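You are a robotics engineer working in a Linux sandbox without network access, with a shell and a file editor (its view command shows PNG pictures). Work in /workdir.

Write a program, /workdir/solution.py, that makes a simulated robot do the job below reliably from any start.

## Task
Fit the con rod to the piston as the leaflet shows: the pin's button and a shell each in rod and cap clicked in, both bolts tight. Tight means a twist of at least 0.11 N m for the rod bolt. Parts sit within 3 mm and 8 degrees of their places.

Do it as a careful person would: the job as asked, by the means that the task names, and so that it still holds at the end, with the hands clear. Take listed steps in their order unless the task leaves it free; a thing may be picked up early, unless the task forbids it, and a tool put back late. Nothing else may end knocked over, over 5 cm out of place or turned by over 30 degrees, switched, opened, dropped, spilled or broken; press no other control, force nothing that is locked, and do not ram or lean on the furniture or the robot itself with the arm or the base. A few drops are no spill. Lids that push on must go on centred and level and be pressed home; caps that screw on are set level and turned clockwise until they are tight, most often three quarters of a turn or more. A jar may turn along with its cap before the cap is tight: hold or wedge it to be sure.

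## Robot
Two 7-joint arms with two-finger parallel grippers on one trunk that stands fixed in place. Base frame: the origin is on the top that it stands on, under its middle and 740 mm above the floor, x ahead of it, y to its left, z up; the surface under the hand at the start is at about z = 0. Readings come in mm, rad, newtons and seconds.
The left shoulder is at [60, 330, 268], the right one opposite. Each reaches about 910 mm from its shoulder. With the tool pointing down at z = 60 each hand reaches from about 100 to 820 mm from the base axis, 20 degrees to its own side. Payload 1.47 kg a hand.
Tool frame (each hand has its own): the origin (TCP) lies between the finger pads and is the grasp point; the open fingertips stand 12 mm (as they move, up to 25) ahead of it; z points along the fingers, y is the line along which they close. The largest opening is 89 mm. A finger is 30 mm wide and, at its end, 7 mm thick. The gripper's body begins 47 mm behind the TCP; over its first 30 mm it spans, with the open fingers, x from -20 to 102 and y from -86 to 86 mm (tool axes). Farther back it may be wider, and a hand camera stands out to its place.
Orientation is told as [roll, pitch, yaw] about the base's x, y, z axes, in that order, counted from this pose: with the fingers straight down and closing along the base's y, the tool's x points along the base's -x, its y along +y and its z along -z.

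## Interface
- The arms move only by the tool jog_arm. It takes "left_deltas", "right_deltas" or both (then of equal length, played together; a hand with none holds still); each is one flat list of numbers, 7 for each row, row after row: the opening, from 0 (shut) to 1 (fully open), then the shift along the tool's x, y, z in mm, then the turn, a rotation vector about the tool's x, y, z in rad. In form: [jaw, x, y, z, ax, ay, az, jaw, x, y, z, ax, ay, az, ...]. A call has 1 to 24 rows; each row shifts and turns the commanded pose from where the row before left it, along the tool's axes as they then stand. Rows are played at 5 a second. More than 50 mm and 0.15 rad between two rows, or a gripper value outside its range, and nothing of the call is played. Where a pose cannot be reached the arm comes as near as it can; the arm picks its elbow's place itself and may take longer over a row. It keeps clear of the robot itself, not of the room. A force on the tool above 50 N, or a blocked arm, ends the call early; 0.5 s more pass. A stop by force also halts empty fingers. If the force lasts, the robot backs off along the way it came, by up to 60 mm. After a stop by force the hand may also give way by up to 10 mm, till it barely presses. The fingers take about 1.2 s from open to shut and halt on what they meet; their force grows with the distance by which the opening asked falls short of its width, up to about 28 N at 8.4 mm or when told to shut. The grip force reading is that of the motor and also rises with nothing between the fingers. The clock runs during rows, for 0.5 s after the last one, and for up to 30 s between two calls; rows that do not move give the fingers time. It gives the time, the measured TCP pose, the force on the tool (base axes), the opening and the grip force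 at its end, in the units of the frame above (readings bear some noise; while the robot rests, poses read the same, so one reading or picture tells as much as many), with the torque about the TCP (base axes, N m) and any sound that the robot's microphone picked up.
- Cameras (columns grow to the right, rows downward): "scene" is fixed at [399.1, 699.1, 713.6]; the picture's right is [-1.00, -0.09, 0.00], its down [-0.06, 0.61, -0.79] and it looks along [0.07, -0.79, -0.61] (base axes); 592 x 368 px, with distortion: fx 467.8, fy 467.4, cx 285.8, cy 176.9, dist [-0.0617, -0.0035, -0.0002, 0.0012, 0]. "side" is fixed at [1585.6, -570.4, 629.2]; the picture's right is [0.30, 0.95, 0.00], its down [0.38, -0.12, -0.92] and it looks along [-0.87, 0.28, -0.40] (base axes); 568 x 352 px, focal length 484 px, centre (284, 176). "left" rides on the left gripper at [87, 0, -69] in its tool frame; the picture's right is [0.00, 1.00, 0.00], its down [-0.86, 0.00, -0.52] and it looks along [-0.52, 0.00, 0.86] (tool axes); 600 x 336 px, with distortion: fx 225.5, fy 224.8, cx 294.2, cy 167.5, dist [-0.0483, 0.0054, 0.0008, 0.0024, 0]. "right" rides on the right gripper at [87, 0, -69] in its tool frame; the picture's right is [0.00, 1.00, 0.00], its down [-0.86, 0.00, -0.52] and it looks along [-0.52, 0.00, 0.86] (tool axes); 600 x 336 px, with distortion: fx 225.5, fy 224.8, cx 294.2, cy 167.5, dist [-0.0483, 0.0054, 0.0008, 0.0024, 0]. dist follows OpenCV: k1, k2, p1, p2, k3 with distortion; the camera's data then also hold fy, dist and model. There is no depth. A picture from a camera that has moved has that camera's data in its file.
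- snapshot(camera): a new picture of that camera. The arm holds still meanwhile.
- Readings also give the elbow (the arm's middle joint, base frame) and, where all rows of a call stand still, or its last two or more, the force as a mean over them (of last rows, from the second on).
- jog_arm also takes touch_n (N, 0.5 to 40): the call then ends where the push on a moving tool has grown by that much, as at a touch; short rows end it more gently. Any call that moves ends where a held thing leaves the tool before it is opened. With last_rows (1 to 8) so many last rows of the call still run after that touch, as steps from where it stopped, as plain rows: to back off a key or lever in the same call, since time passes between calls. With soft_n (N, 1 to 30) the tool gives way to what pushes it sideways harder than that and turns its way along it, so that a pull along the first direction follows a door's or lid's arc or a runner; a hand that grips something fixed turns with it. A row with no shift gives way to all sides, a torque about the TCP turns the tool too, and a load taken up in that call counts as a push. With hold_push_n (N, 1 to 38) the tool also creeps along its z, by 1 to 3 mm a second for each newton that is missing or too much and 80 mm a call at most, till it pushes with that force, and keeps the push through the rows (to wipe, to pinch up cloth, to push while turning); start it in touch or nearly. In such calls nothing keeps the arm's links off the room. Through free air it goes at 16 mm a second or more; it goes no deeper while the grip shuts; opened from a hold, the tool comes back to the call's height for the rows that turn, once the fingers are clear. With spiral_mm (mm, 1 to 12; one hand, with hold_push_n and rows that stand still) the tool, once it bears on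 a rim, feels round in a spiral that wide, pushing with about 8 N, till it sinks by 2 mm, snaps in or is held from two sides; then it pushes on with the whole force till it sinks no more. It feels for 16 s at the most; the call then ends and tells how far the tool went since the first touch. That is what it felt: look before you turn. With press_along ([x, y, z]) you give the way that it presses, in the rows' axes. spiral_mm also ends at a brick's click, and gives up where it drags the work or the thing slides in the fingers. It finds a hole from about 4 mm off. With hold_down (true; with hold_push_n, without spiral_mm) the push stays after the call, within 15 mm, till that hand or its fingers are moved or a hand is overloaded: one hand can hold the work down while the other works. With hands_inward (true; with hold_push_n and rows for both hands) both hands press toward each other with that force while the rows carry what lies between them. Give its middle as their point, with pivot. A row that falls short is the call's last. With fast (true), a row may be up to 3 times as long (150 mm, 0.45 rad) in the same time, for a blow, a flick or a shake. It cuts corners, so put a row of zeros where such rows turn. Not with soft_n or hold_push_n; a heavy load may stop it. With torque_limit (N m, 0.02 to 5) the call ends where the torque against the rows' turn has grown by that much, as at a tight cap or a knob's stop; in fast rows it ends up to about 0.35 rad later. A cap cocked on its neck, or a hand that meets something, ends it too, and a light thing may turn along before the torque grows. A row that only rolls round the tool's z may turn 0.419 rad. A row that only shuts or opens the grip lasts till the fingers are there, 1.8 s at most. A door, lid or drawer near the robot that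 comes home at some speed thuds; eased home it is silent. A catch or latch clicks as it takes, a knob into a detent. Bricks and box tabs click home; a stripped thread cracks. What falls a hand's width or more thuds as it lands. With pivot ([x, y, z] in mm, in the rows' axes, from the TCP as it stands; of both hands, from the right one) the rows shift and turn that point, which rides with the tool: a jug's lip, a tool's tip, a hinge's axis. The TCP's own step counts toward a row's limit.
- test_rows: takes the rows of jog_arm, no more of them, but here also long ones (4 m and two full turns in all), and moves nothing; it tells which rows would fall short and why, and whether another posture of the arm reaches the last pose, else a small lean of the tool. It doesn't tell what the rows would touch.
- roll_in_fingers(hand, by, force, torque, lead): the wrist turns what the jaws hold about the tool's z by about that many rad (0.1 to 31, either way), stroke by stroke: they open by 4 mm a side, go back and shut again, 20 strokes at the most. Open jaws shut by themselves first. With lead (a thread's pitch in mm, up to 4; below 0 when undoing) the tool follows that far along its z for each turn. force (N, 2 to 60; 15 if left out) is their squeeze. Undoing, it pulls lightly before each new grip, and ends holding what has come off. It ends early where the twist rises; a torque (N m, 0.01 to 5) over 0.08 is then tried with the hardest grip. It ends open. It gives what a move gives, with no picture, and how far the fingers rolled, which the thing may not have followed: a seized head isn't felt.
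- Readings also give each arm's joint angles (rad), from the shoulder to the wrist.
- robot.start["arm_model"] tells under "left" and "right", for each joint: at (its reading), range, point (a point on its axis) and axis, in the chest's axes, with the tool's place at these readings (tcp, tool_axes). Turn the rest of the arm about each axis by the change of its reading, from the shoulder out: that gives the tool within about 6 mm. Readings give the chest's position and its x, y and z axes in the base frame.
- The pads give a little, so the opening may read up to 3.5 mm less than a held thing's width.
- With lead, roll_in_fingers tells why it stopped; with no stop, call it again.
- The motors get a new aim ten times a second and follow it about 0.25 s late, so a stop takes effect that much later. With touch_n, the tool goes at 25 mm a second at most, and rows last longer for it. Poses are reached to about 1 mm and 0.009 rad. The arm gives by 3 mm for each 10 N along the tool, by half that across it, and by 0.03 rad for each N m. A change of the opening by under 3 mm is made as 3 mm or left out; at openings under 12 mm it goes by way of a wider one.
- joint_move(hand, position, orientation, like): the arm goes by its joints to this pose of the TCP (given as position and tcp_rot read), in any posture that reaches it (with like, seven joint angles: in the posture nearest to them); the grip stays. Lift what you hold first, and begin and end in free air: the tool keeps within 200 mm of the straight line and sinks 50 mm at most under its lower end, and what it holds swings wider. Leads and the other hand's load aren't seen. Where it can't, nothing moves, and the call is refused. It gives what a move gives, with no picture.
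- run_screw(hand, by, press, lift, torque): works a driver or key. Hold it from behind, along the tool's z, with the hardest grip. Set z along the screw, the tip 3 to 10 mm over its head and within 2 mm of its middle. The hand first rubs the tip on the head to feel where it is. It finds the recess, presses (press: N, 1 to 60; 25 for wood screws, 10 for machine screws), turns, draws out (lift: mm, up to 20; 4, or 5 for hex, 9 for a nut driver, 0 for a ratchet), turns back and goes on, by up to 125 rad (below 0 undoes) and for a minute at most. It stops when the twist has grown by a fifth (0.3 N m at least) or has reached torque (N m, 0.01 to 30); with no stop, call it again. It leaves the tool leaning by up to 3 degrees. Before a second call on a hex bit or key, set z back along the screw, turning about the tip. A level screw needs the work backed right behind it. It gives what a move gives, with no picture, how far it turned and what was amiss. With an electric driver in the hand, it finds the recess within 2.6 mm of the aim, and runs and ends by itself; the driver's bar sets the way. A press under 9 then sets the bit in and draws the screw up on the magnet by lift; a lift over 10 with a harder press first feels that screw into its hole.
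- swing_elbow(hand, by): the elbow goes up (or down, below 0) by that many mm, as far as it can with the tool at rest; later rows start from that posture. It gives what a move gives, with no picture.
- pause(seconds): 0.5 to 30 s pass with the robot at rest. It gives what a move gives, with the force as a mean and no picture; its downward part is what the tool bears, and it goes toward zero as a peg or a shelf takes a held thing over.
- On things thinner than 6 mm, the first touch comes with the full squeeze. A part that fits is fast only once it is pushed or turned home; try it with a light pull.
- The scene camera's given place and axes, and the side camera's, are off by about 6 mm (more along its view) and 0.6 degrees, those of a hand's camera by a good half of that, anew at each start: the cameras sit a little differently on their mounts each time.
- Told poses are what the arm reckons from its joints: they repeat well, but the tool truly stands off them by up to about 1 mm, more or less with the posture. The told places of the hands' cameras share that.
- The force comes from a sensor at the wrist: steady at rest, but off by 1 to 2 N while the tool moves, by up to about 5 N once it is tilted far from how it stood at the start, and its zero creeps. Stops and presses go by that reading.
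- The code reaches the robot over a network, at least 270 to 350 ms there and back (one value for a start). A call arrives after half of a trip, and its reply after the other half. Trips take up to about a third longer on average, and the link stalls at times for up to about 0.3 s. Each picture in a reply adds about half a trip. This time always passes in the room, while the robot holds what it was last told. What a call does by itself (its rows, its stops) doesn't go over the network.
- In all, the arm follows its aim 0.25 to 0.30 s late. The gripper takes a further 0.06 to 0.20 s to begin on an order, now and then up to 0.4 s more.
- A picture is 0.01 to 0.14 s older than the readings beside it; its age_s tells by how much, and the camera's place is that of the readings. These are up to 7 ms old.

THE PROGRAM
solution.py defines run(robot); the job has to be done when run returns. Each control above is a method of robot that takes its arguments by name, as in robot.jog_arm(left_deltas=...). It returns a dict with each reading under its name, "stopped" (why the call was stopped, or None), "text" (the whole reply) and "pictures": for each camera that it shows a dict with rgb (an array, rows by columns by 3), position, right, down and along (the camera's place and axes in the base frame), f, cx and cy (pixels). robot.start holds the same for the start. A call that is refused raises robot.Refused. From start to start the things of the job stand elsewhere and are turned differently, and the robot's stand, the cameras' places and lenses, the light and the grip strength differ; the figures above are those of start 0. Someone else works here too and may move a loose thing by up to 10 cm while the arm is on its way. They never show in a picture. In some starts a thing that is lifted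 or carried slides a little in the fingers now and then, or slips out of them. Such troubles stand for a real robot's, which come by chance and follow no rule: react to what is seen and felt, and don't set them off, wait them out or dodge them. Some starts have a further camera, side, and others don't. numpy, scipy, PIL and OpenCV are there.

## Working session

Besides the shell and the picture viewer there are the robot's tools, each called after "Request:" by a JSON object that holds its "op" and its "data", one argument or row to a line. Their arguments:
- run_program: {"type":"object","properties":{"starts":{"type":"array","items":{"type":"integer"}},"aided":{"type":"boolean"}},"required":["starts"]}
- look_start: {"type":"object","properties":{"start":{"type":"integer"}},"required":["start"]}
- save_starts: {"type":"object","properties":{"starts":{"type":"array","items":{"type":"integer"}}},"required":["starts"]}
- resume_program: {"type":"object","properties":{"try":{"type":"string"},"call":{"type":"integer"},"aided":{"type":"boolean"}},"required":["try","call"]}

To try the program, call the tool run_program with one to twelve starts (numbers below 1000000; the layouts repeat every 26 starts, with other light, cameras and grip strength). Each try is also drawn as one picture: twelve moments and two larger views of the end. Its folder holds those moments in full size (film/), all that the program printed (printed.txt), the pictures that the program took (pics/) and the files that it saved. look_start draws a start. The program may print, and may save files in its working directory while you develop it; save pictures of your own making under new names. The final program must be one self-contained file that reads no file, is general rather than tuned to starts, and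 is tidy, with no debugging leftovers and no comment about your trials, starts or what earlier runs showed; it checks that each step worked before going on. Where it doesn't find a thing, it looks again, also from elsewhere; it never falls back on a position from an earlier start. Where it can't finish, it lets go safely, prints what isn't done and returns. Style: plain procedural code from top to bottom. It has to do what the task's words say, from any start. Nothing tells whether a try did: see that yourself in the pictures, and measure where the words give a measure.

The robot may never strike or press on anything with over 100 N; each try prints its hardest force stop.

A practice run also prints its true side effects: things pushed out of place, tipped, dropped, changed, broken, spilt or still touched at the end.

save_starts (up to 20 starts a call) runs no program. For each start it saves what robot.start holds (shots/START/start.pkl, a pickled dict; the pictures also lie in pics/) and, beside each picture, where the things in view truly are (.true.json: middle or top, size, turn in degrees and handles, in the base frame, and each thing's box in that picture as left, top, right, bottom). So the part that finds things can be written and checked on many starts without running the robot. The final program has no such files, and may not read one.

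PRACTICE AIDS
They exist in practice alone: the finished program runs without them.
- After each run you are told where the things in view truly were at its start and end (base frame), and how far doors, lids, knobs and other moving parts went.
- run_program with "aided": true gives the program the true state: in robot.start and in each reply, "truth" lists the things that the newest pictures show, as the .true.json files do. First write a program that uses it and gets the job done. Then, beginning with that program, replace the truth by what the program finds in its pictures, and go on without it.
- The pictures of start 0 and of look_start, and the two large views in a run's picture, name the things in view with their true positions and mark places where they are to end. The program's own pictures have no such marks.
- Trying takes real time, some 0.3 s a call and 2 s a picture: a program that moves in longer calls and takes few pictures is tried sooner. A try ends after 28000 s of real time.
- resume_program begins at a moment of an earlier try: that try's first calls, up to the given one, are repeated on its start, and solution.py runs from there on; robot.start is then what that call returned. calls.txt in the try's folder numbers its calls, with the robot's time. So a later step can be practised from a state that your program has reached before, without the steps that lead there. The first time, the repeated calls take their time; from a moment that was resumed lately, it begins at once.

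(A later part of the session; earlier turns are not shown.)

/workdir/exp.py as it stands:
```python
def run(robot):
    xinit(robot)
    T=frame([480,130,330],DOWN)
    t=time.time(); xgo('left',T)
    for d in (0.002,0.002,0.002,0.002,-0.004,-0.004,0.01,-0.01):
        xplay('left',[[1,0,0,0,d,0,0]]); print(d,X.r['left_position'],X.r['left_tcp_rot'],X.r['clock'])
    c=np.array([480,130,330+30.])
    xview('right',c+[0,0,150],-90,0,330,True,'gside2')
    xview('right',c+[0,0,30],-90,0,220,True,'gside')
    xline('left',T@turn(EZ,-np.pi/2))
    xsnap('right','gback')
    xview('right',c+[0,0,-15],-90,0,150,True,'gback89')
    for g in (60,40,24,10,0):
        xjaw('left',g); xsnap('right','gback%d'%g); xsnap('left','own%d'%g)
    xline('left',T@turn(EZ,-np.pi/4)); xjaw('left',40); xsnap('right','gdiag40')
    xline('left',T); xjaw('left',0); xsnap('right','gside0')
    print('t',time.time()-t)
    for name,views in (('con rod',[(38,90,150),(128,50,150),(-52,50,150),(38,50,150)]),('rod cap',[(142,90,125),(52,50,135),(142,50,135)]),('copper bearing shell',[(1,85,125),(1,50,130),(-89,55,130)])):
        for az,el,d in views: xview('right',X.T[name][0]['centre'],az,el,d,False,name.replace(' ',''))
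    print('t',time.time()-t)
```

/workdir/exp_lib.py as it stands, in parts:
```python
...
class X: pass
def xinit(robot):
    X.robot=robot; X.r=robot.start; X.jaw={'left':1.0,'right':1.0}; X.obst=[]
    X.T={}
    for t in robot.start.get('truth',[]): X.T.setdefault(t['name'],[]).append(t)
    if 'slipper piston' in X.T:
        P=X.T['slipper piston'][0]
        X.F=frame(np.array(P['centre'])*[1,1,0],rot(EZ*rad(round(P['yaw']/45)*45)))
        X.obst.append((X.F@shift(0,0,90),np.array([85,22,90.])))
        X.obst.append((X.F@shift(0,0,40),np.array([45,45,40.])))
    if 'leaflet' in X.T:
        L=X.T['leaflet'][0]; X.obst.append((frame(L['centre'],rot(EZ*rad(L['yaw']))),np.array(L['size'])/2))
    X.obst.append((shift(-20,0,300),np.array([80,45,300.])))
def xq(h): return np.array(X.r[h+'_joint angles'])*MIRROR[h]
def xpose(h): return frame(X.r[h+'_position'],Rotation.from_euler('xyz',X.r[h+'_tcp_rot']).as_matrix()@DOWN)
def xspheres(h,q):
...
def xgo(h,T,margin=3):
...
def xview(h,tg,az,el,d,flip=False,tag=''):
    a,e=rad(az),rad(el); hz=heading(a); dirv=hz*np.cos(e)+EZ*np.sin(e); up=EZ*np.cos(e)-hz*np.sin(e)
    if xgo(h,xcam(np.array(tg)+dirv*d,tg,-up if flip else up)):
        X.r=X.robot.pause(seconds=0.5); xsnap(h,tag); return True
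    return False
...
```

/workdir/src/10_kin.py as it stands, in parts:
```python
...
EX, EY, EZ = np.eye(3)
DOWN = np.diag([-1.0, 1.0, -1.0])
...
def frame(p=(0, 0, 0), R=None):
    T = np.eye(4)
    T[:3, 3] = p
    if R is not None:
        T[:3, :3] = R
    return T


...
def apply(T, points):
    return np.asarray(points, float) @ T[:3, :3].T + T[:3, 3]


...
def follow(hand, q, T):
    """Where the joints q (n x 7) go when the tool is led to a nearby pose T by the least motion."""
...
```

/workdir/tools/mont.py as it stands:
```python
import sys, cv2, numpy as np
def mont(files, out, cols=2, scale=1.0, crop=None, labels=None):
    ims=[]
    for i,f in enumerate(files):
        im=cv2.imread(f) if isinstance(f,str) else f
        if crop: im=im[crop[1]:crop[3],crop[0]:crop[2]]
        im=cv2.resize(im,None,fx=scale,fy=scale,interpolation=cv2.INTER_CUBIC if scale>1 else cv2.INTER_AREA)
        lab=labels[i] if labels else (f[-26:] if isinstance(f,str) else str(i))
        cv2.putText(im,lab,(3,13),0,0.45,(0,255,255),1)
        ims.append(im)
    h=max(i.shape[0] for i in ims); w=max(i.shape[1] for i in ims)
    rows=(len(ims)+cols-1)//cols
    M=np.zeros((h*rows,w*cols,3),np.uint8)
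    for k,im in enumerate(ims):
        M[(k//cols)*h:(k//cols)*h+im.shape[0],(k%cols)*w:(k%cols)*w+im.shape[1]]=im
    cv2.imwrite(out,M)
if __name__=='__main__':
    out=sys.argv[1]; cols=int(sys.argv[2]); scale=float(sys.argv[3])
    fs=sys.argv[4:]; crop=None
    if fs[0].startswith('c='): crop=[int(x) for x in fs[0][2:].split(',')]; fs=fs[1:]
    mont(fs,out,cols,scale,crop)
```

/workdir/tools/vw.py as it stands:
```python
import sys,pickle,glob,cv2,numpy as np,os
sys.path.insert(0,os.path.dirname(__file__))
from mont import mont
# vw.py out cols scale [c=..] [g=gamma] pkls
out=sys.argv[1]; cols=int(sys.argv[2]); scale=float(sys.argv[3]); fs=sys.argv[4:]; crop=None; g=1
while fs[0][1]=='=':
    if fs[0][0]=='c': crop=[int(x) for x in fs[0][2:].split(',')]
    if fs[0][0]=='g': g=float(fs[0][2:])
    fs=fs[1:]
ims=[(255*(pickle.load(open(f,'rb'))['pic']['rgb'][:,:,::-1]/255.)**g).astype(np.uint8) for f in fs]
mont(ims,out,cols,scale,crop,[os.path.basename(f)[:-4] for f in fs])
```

View /workdir/v/a.png

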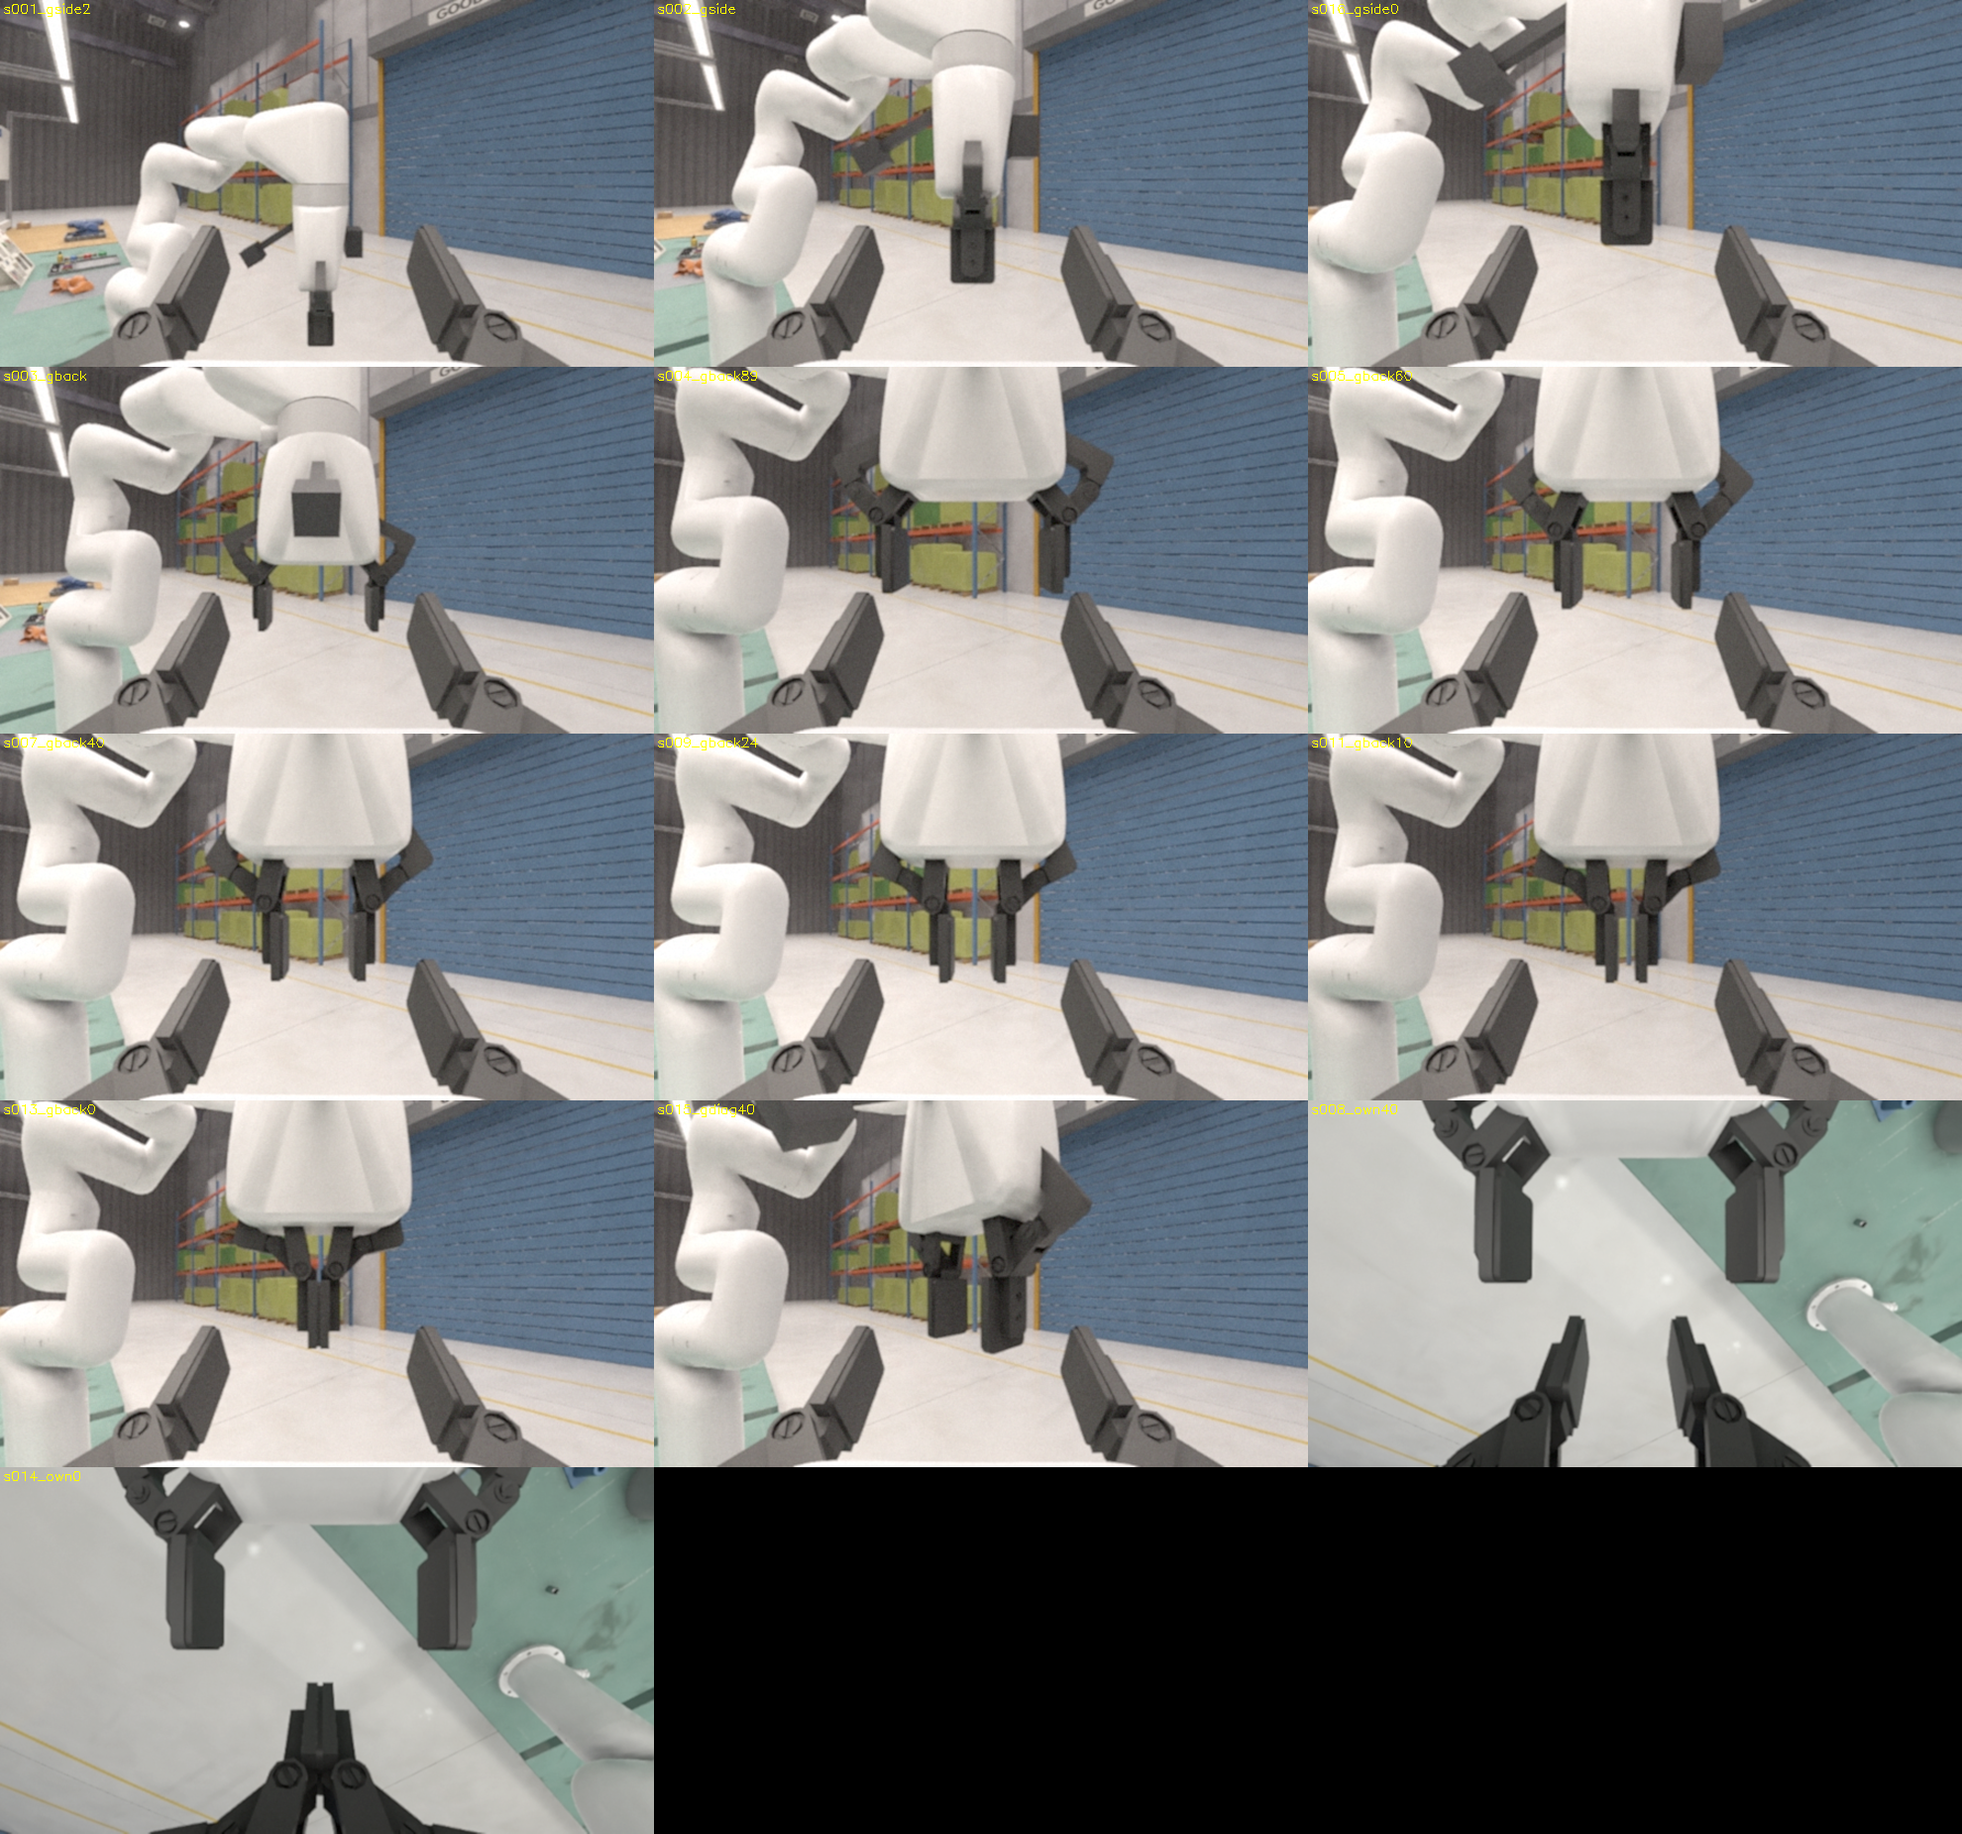

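```bash
cd /workdir; cat > tools/meas.py <<'EOF'
import pickle,json,sys,os
exec(open('/workdir/src/10_kin.py').read())
np.set_printoptions(precision=2,suppress=True,linewidth=170)
def load(f):
    if f.endswith('.pkl'): return pickle.load(open(f,'rb'))
    p={k:(np.array(v) if isinstance(v,list) else v) for k,v in json.load(open(f[:-4]+'.json')).items()}
    p['rgb']=cv2.imread(f)[:,:,::-1].copy(); return dict(pic=p,cam=f[:-4].split('_')[-1])
def camT(p): return frame(p['position'],Rotation.from_matrix(np.stack([p['right'],p['down'],p['along']],1)).as_matrix())
def proj(p,P,T=None):
    T=camT(p) if T is None else T
    c=(np.asarray(P,float)-T[:3,3])@T[:3,:3]; x=c[...,0]/c[...,2]; y=c[...,1]/c[...,2]
    k1,k2,p1,p2,k3=p.get('dist',np.zeros(5)); r=x*x+y*y; g=1+r*(k1+r*(k2+r*k3))
    return np.stack([p['f']*(x*g+2*p1*x*y+p2*(r+2*x*x))+p['cx'],p.get('fy',p['f'])*(y*g+p1*(r+2*y*y)+2*p2*x*y)+p['cy']],-1)
def rect(p,T,xr,yr,s=6,g=0.7,grid=10,C=None):
    xs=np.arange(xr[0],xr[1],1/s); ys=np.arange(yr[1],yr[0],-1/s)
    G=np.stack(list(np.meshgrid(xs,ys))+[np.zeros((len(ys),len(xs)))],-1)
    uv=proj(p,apply(T,G),C).astype(np.float32)
    im=cv2.remap(p['rgb'],uv[...,0],uv[...,1],cv2.INTER_CUBIC)[:,:,::-1]
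    im=(255*(im/255.)**g).astype(np.uint8).copy()
    for x in range(int(np.ceil(xr[0]/grid))*grid,int(xr[1])+1,grid):
        for y in range(int(np.ceil(yr[0]/grid))*grid,int(yr[1])+1,grid):
            cv2.drawMarker(im,(int(round((x-xr[0])*s)),int(round((yr[1]-y)*s))),(0,0,255) if x==0 or y==0 else (0,255,255),0,5,1)
            if x==int(np.ceil(xr[0]/grid))*grid: cv2.putText(im,str(y),(2,int((yr[1]-y)*s)+4),0,0.35,(255,0,255),1)
        cv2.putText(im,str(x),(int((x-xr[0])*s)-8,im.shape[0]-3),0,0.35,(255,0,255),1)
    return im
def hcat(ims):
    h=max(i.shape[0] for i in ims); return np.hstack([np.pad(i,((0,h-i.shape[0]),(0,3),(0,0))) for i in ims])
def vcat(ims):
    w=max(i.shape[1] for i in ims); return np.vstack([np.pad(i,((0,3),(0,w-i.shape[1]),(0,0))) for i in ims])
def plane(o,x,y): return frame(o,np.stack([x,y,np.cross(x,y)],1))
EOF
cat > /tmp/m.py <<'EOF'
exec(open('tools/meas.py').read())
R='runs/006_start0/'
ims=[]
for f in ('s004_gback89','s009_gback24','s013_gback0'):
    d=load(R+f+'.pkl'); ims.append(rect(d['pic'],d['pose']['left']@plane([10,0,0],EY,-EZ),(-95,20),(-35,100),5))
a=hcat(ims); ims=[]
d=load(R+'s001_gside2.pkl'); ims.append(rect(d['pic'],d['pose']['left']@plane([0,0,0],EX,-EZ),(-90,150),(-20,320),2,grid=20))
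d=load(R+'s002_gside.pkl'); ims.append(rect(d['pic'],d['pose']['left']@plane([0,0,0],EX,-EZ),(-80,120),(-20,190),3.2,grid=20))
d=load(R+'s003_gback.pkl'); ims.append(rect(d['pic'],d['pose']['left']@plane([0,0,0],EY,-EZ),(-100,100),(-20,190),3.2,grid=20))
cv2.imwrite('v/a.png',vcat([a,hcat(ims)]))
EOF
python3 /tmp/m.py
```

```text
(no output)
```

View /workdir/v/a.png

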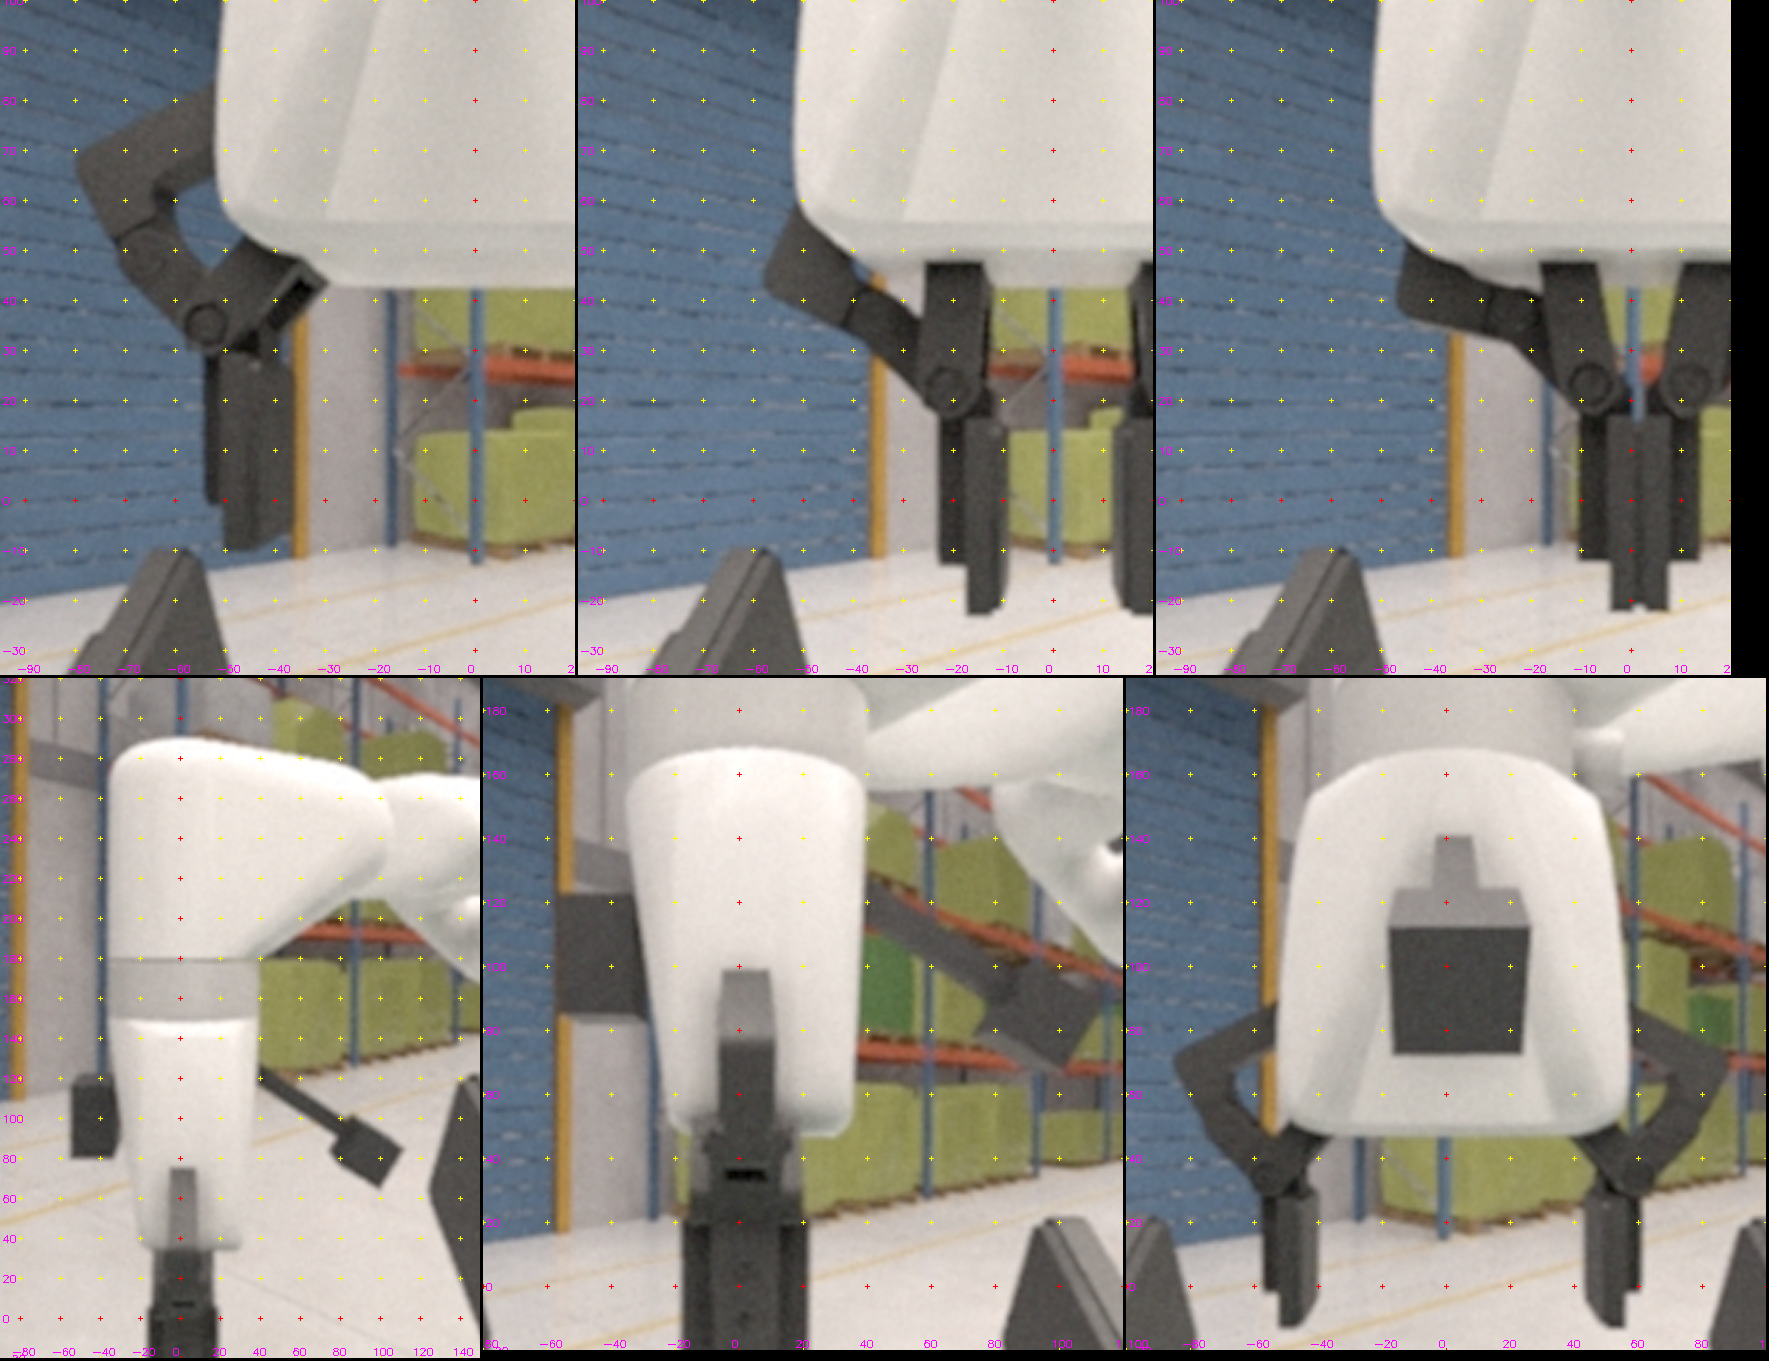

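```bash
cd /workdir
R=runs/006_start0; python3 tools/vw.py v/a.png 3 1.7 g=0.7 c=110,30,490,270 $R/*conrod*.pkl $R/*rodcap*.pkl $R/*copper*.pkl
```

```text
(no output)
```

View /workdir/v/a.png

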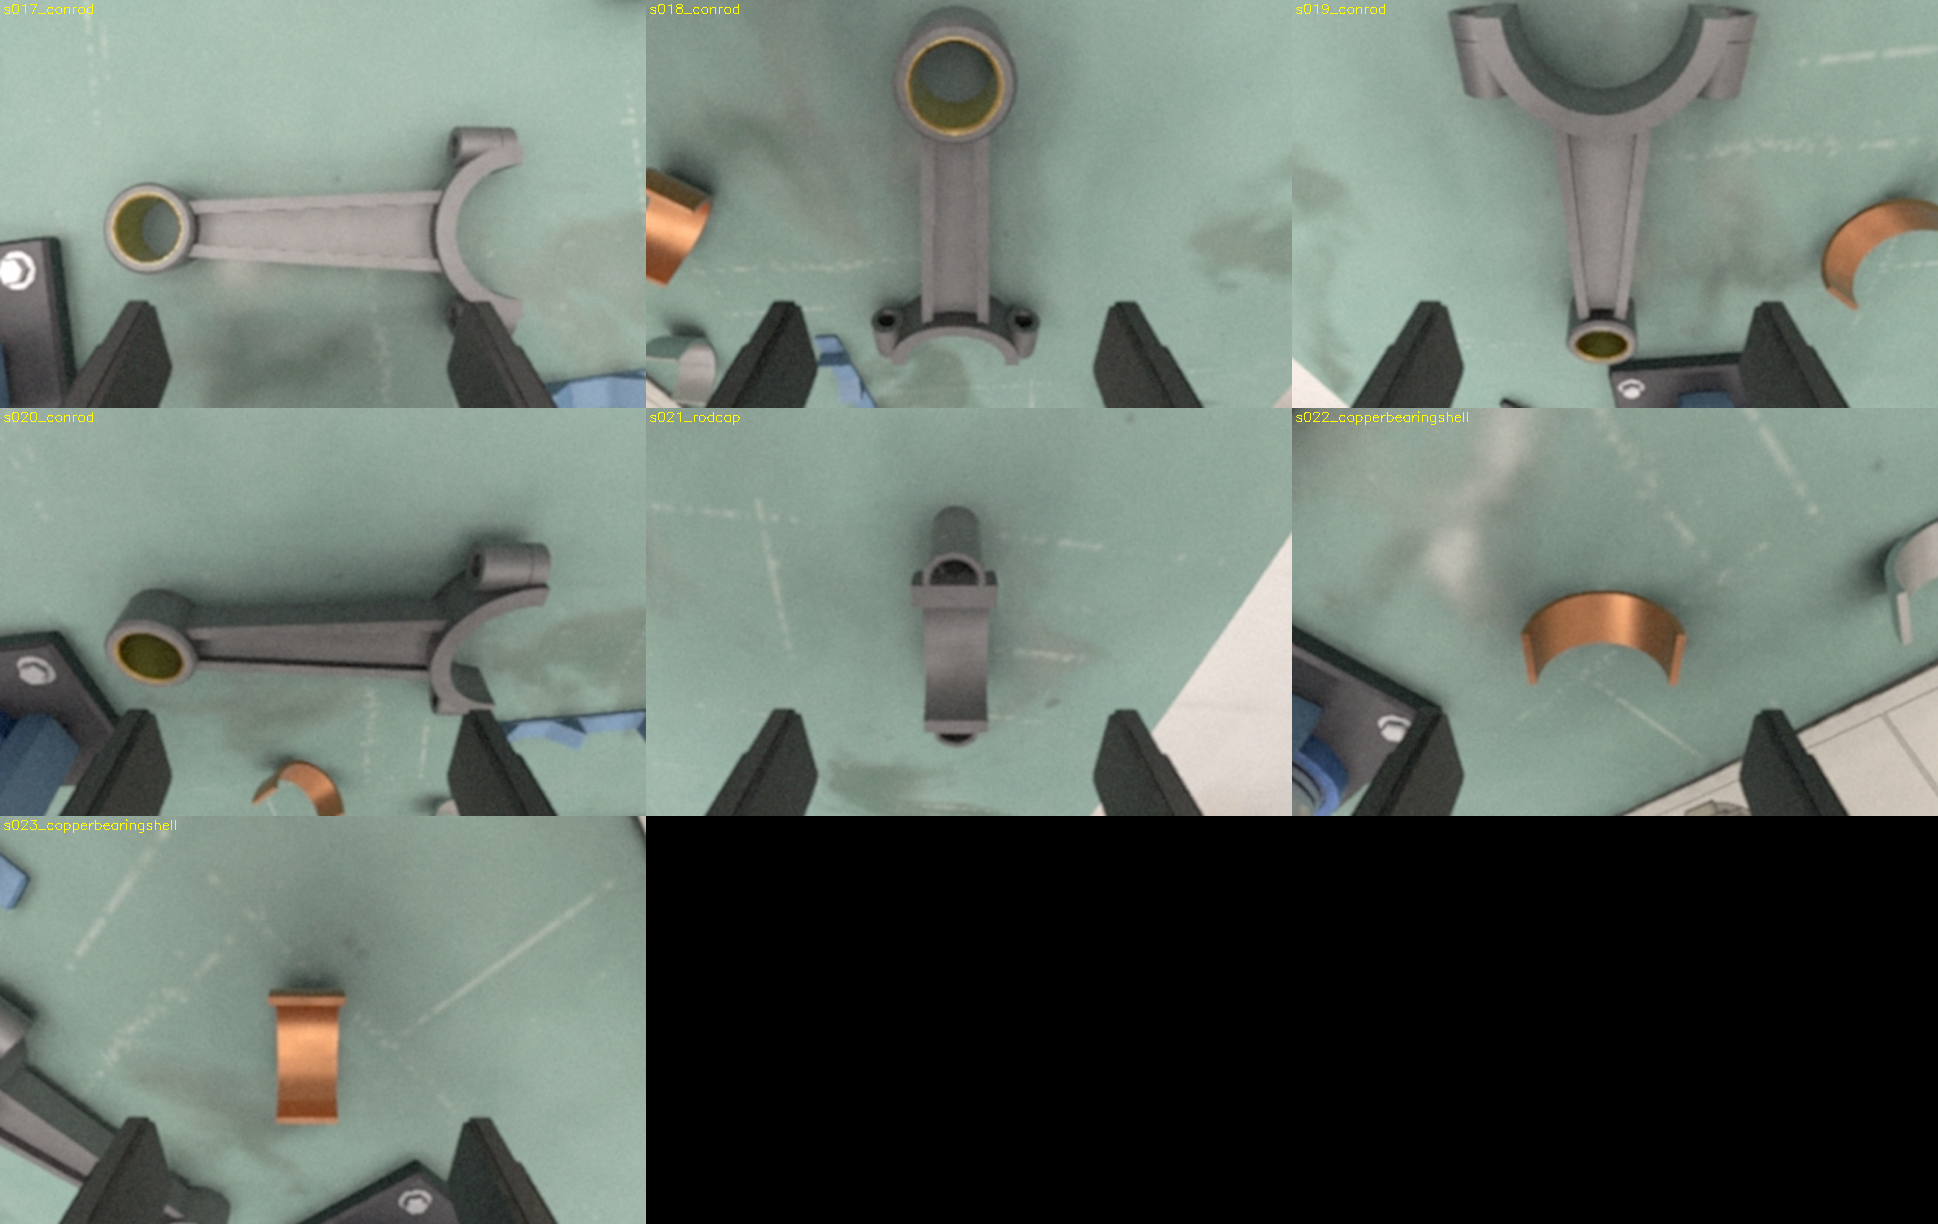

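```bash
cd /workdir; cat > exp.py <<'EOF'
def run(robot):
    xinit(robot)
    W=lambda *p: apply(X.F,p)
    Y=135
    xgo('right',frame([330,-420,400],DOWN))
    for az,el,d,tg,fl in [(-90,90,260,(0,0,60),0),(-90,60,270,(0,0,60),0),(0,60,270,(0,0,60),0),(90,60,270,(0,0,60),0),(180,60,270,(0,0,60),0),(-45,45,270,(0,0,60),0),(-135,45,270,(0,0,60),0),(45,45,270,(0,0,60),0),
        (-90,15,220,(0,0,90),1),(-90,30,170,(0,0,45),1),(-60,30,190,(0,0,45),1),(-90,5,170,(0,0,160),1),(-90,40,150,(0,0,165),1),(0,20,220,(0,0,120),1),(-90,75,135,(0,0,175),0),(0,60,125,(45,0,175),0),(0,70,140,(-40,0,175),0),(-90,50,140,(0,-45,40),0)]:
        xview('left',W(*tg),az+Y,el,d,fl,'fix%d_%d'%(az,el))
    for az,el,d in [(-90,50,130),(0,50,130)]: xview('left',W(180,-80,26),az+Y,el,d,0,'pin')
    xview('left',W(180,-80,22),-90+Y,22,150,1,'pin')
    xview('left',W(205,60,10),-90+Y,55,150,0,'strip')
    for az,el,d,fl in [(45,45,135,0),(100,20,150,1)]: xview('left',X.T['pin button'][0]['centre'],az,el,d,fl,'button')
    for az,el,d,fl in [(53,60,115,0),(143,60,115,0),(53,85,125,0)]: xview('left',X.T['rod bolt'][1]['centre'],az,el,d,fl,'bolt')
    for az,el,d,fl in [(0,60,115,0),(0,85,130,0)]: xview('left',X.T['ring dowel'][1]['centre'],az,el,d,fl,'dowel')
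    xview('left',[0,0,100],45,20,350,1,'mast')
    xview('left',[0,0,100],90,35,250,1,'mast')
EOF
sed -i 's/np.array(\[85,22,90.\])/np.array([80,20,88.])/' exp_lib.py
cat src/10_kin.py exp_lib.py exp.py > solution.py
```

```text
(no output)
```

Request:
{"op": "run_program", "data": {
  "starts": [0],
  "aided": true
}}

```text
start 0: the program ran to its end; ended at 158 s after 102 calls; force stops 0; side effects: none; picture: runs/007_start0/film.png
truly, at the start (base frame, mm): con rod middle [558.0, -296.0, 12.0], turned 38.0 degrees; gudgeon pin middle [312.0, 0.0, 26.0], turned 135.0 degrees; rod cap middle [756.0, -351.0, 17.0], turned 142.0 degrees; ring dowel middle [226.0, -247.0, 8.0], turned 140.0 degrees; ring dowel middle [98.0, 160.0, 8.0], turned 62.0 degrees; pin button middle [392.0, -16.0, 10.0], turned -61.0 degrees; copper bearing shell middle [462.0, -362.0, 13.0], turned 91.0 degrees; bright bearing shell middle [493.0, -473.0, 13.0], turned 122.0 degrees; rod bolt middle [286.0, -64.0, 6.0], turned -26.0 degrees; rod bolt middle [485.0, -121.0, 6.0], turned 53.0 degrees; leaflet middle [357.0, -551.0, 133.0], turned 137.0 degrees; slipper piston middle [382.0, -184.0, 45.0], turned 135.0 degrees
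truly, at the end (base frame, mm): con rod middle [558.0, -296.0, 12.0], turned 38.0 degrees; gudgeon pin middle [312.0, 0.0, 26.0], turned 135.0 degrees; rod cap middle [756.0, -351.0, 17.0], turned 142.0 degrees; ring dowel middle [226.0, -247.0, 8.0], turned 140.0 degrees; ring dowel middle [98.0, 160.0, 8.0], turned 62.0 degrees; pin button middle [392.0, -16.0, 10.0], turned -61.0 degrees; copper bearing shell middle [462.0, -362.0, 13.0], turned 91.0 degrees; bright bearing shell middle [493.0, -473.0, 13.0], turned 122.0 degrees; rod bolt middle [286.0, -64.0, 6.0], turned -26.0 degrees; rod bolt middle [485.0, -121.0, 6.0], turned 53.0 degrees; leaflet middle [357.0, -551.0, 133.0], turned 137.0 degrees; slipper piston middle [382.0, -184.0, 45.0], turned 135.0 degrees
no ik left [ 471.96 -184.    204.68]
blocked left [468.25 -97.75  82.63] -36.49960365649028
blocked left [ 436.05 -129.95   44.45] -15.324169480328386
blocked left [406.27 -93.44  54.45] -5.324169480328479
blocked left [ 430.82 -135.18  127.2 ] -29.30846488969651
no path left [295.62 -97.62 123.29]
no ik left [ 427.31 -229.31  221.99]
blocked left [ 409.19 -156.81   92.39] -3.7446385766457624
blocked left [351.64  40.2    3.33] -88.40478469046555
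blocked left [382.21  39.53 -10.65] -110.28656781088675
blocked left [ 462.9  -150.33   30.21] -49.21500253583412
no path left [ 69.95 160.    36.8 ]
no path left [ 61.71 160.    37.19]
blocked left [  0.   141.72 152.  ] -37.208843297525206
```

```bash
cd /workdir; R=runs/007_start0; ls $R | tr '\n' ' '; python3 tools/vw.py v/a.png 3 1.1 g=0.8 $R/*fix*.pkl; python3 tools/vw.py v/b.png 3 1.1 g=0.8 $(ls $R/*.pkl | grep -v fix)
```

```text
calls.txt film film.png pics printed.txt s001_fix-90_90.pkl s002_fix-90_60.pkl s003_fix0_60.pkl s004_fix90_60.pkl s005_fix180_60.pkl s006_fix-45_45.pkl s007_fix45_45.pkl s008_fix-90_40.pkl s009_fix-90_75.pkl s010_fix0_60.pkl s011_pin.pkl s012_pin.pkl s013_strip.pkl s014_button.pkl s015_bolt.pkl s016_bolt.pkl s017_mast.pkl solution.py 
```

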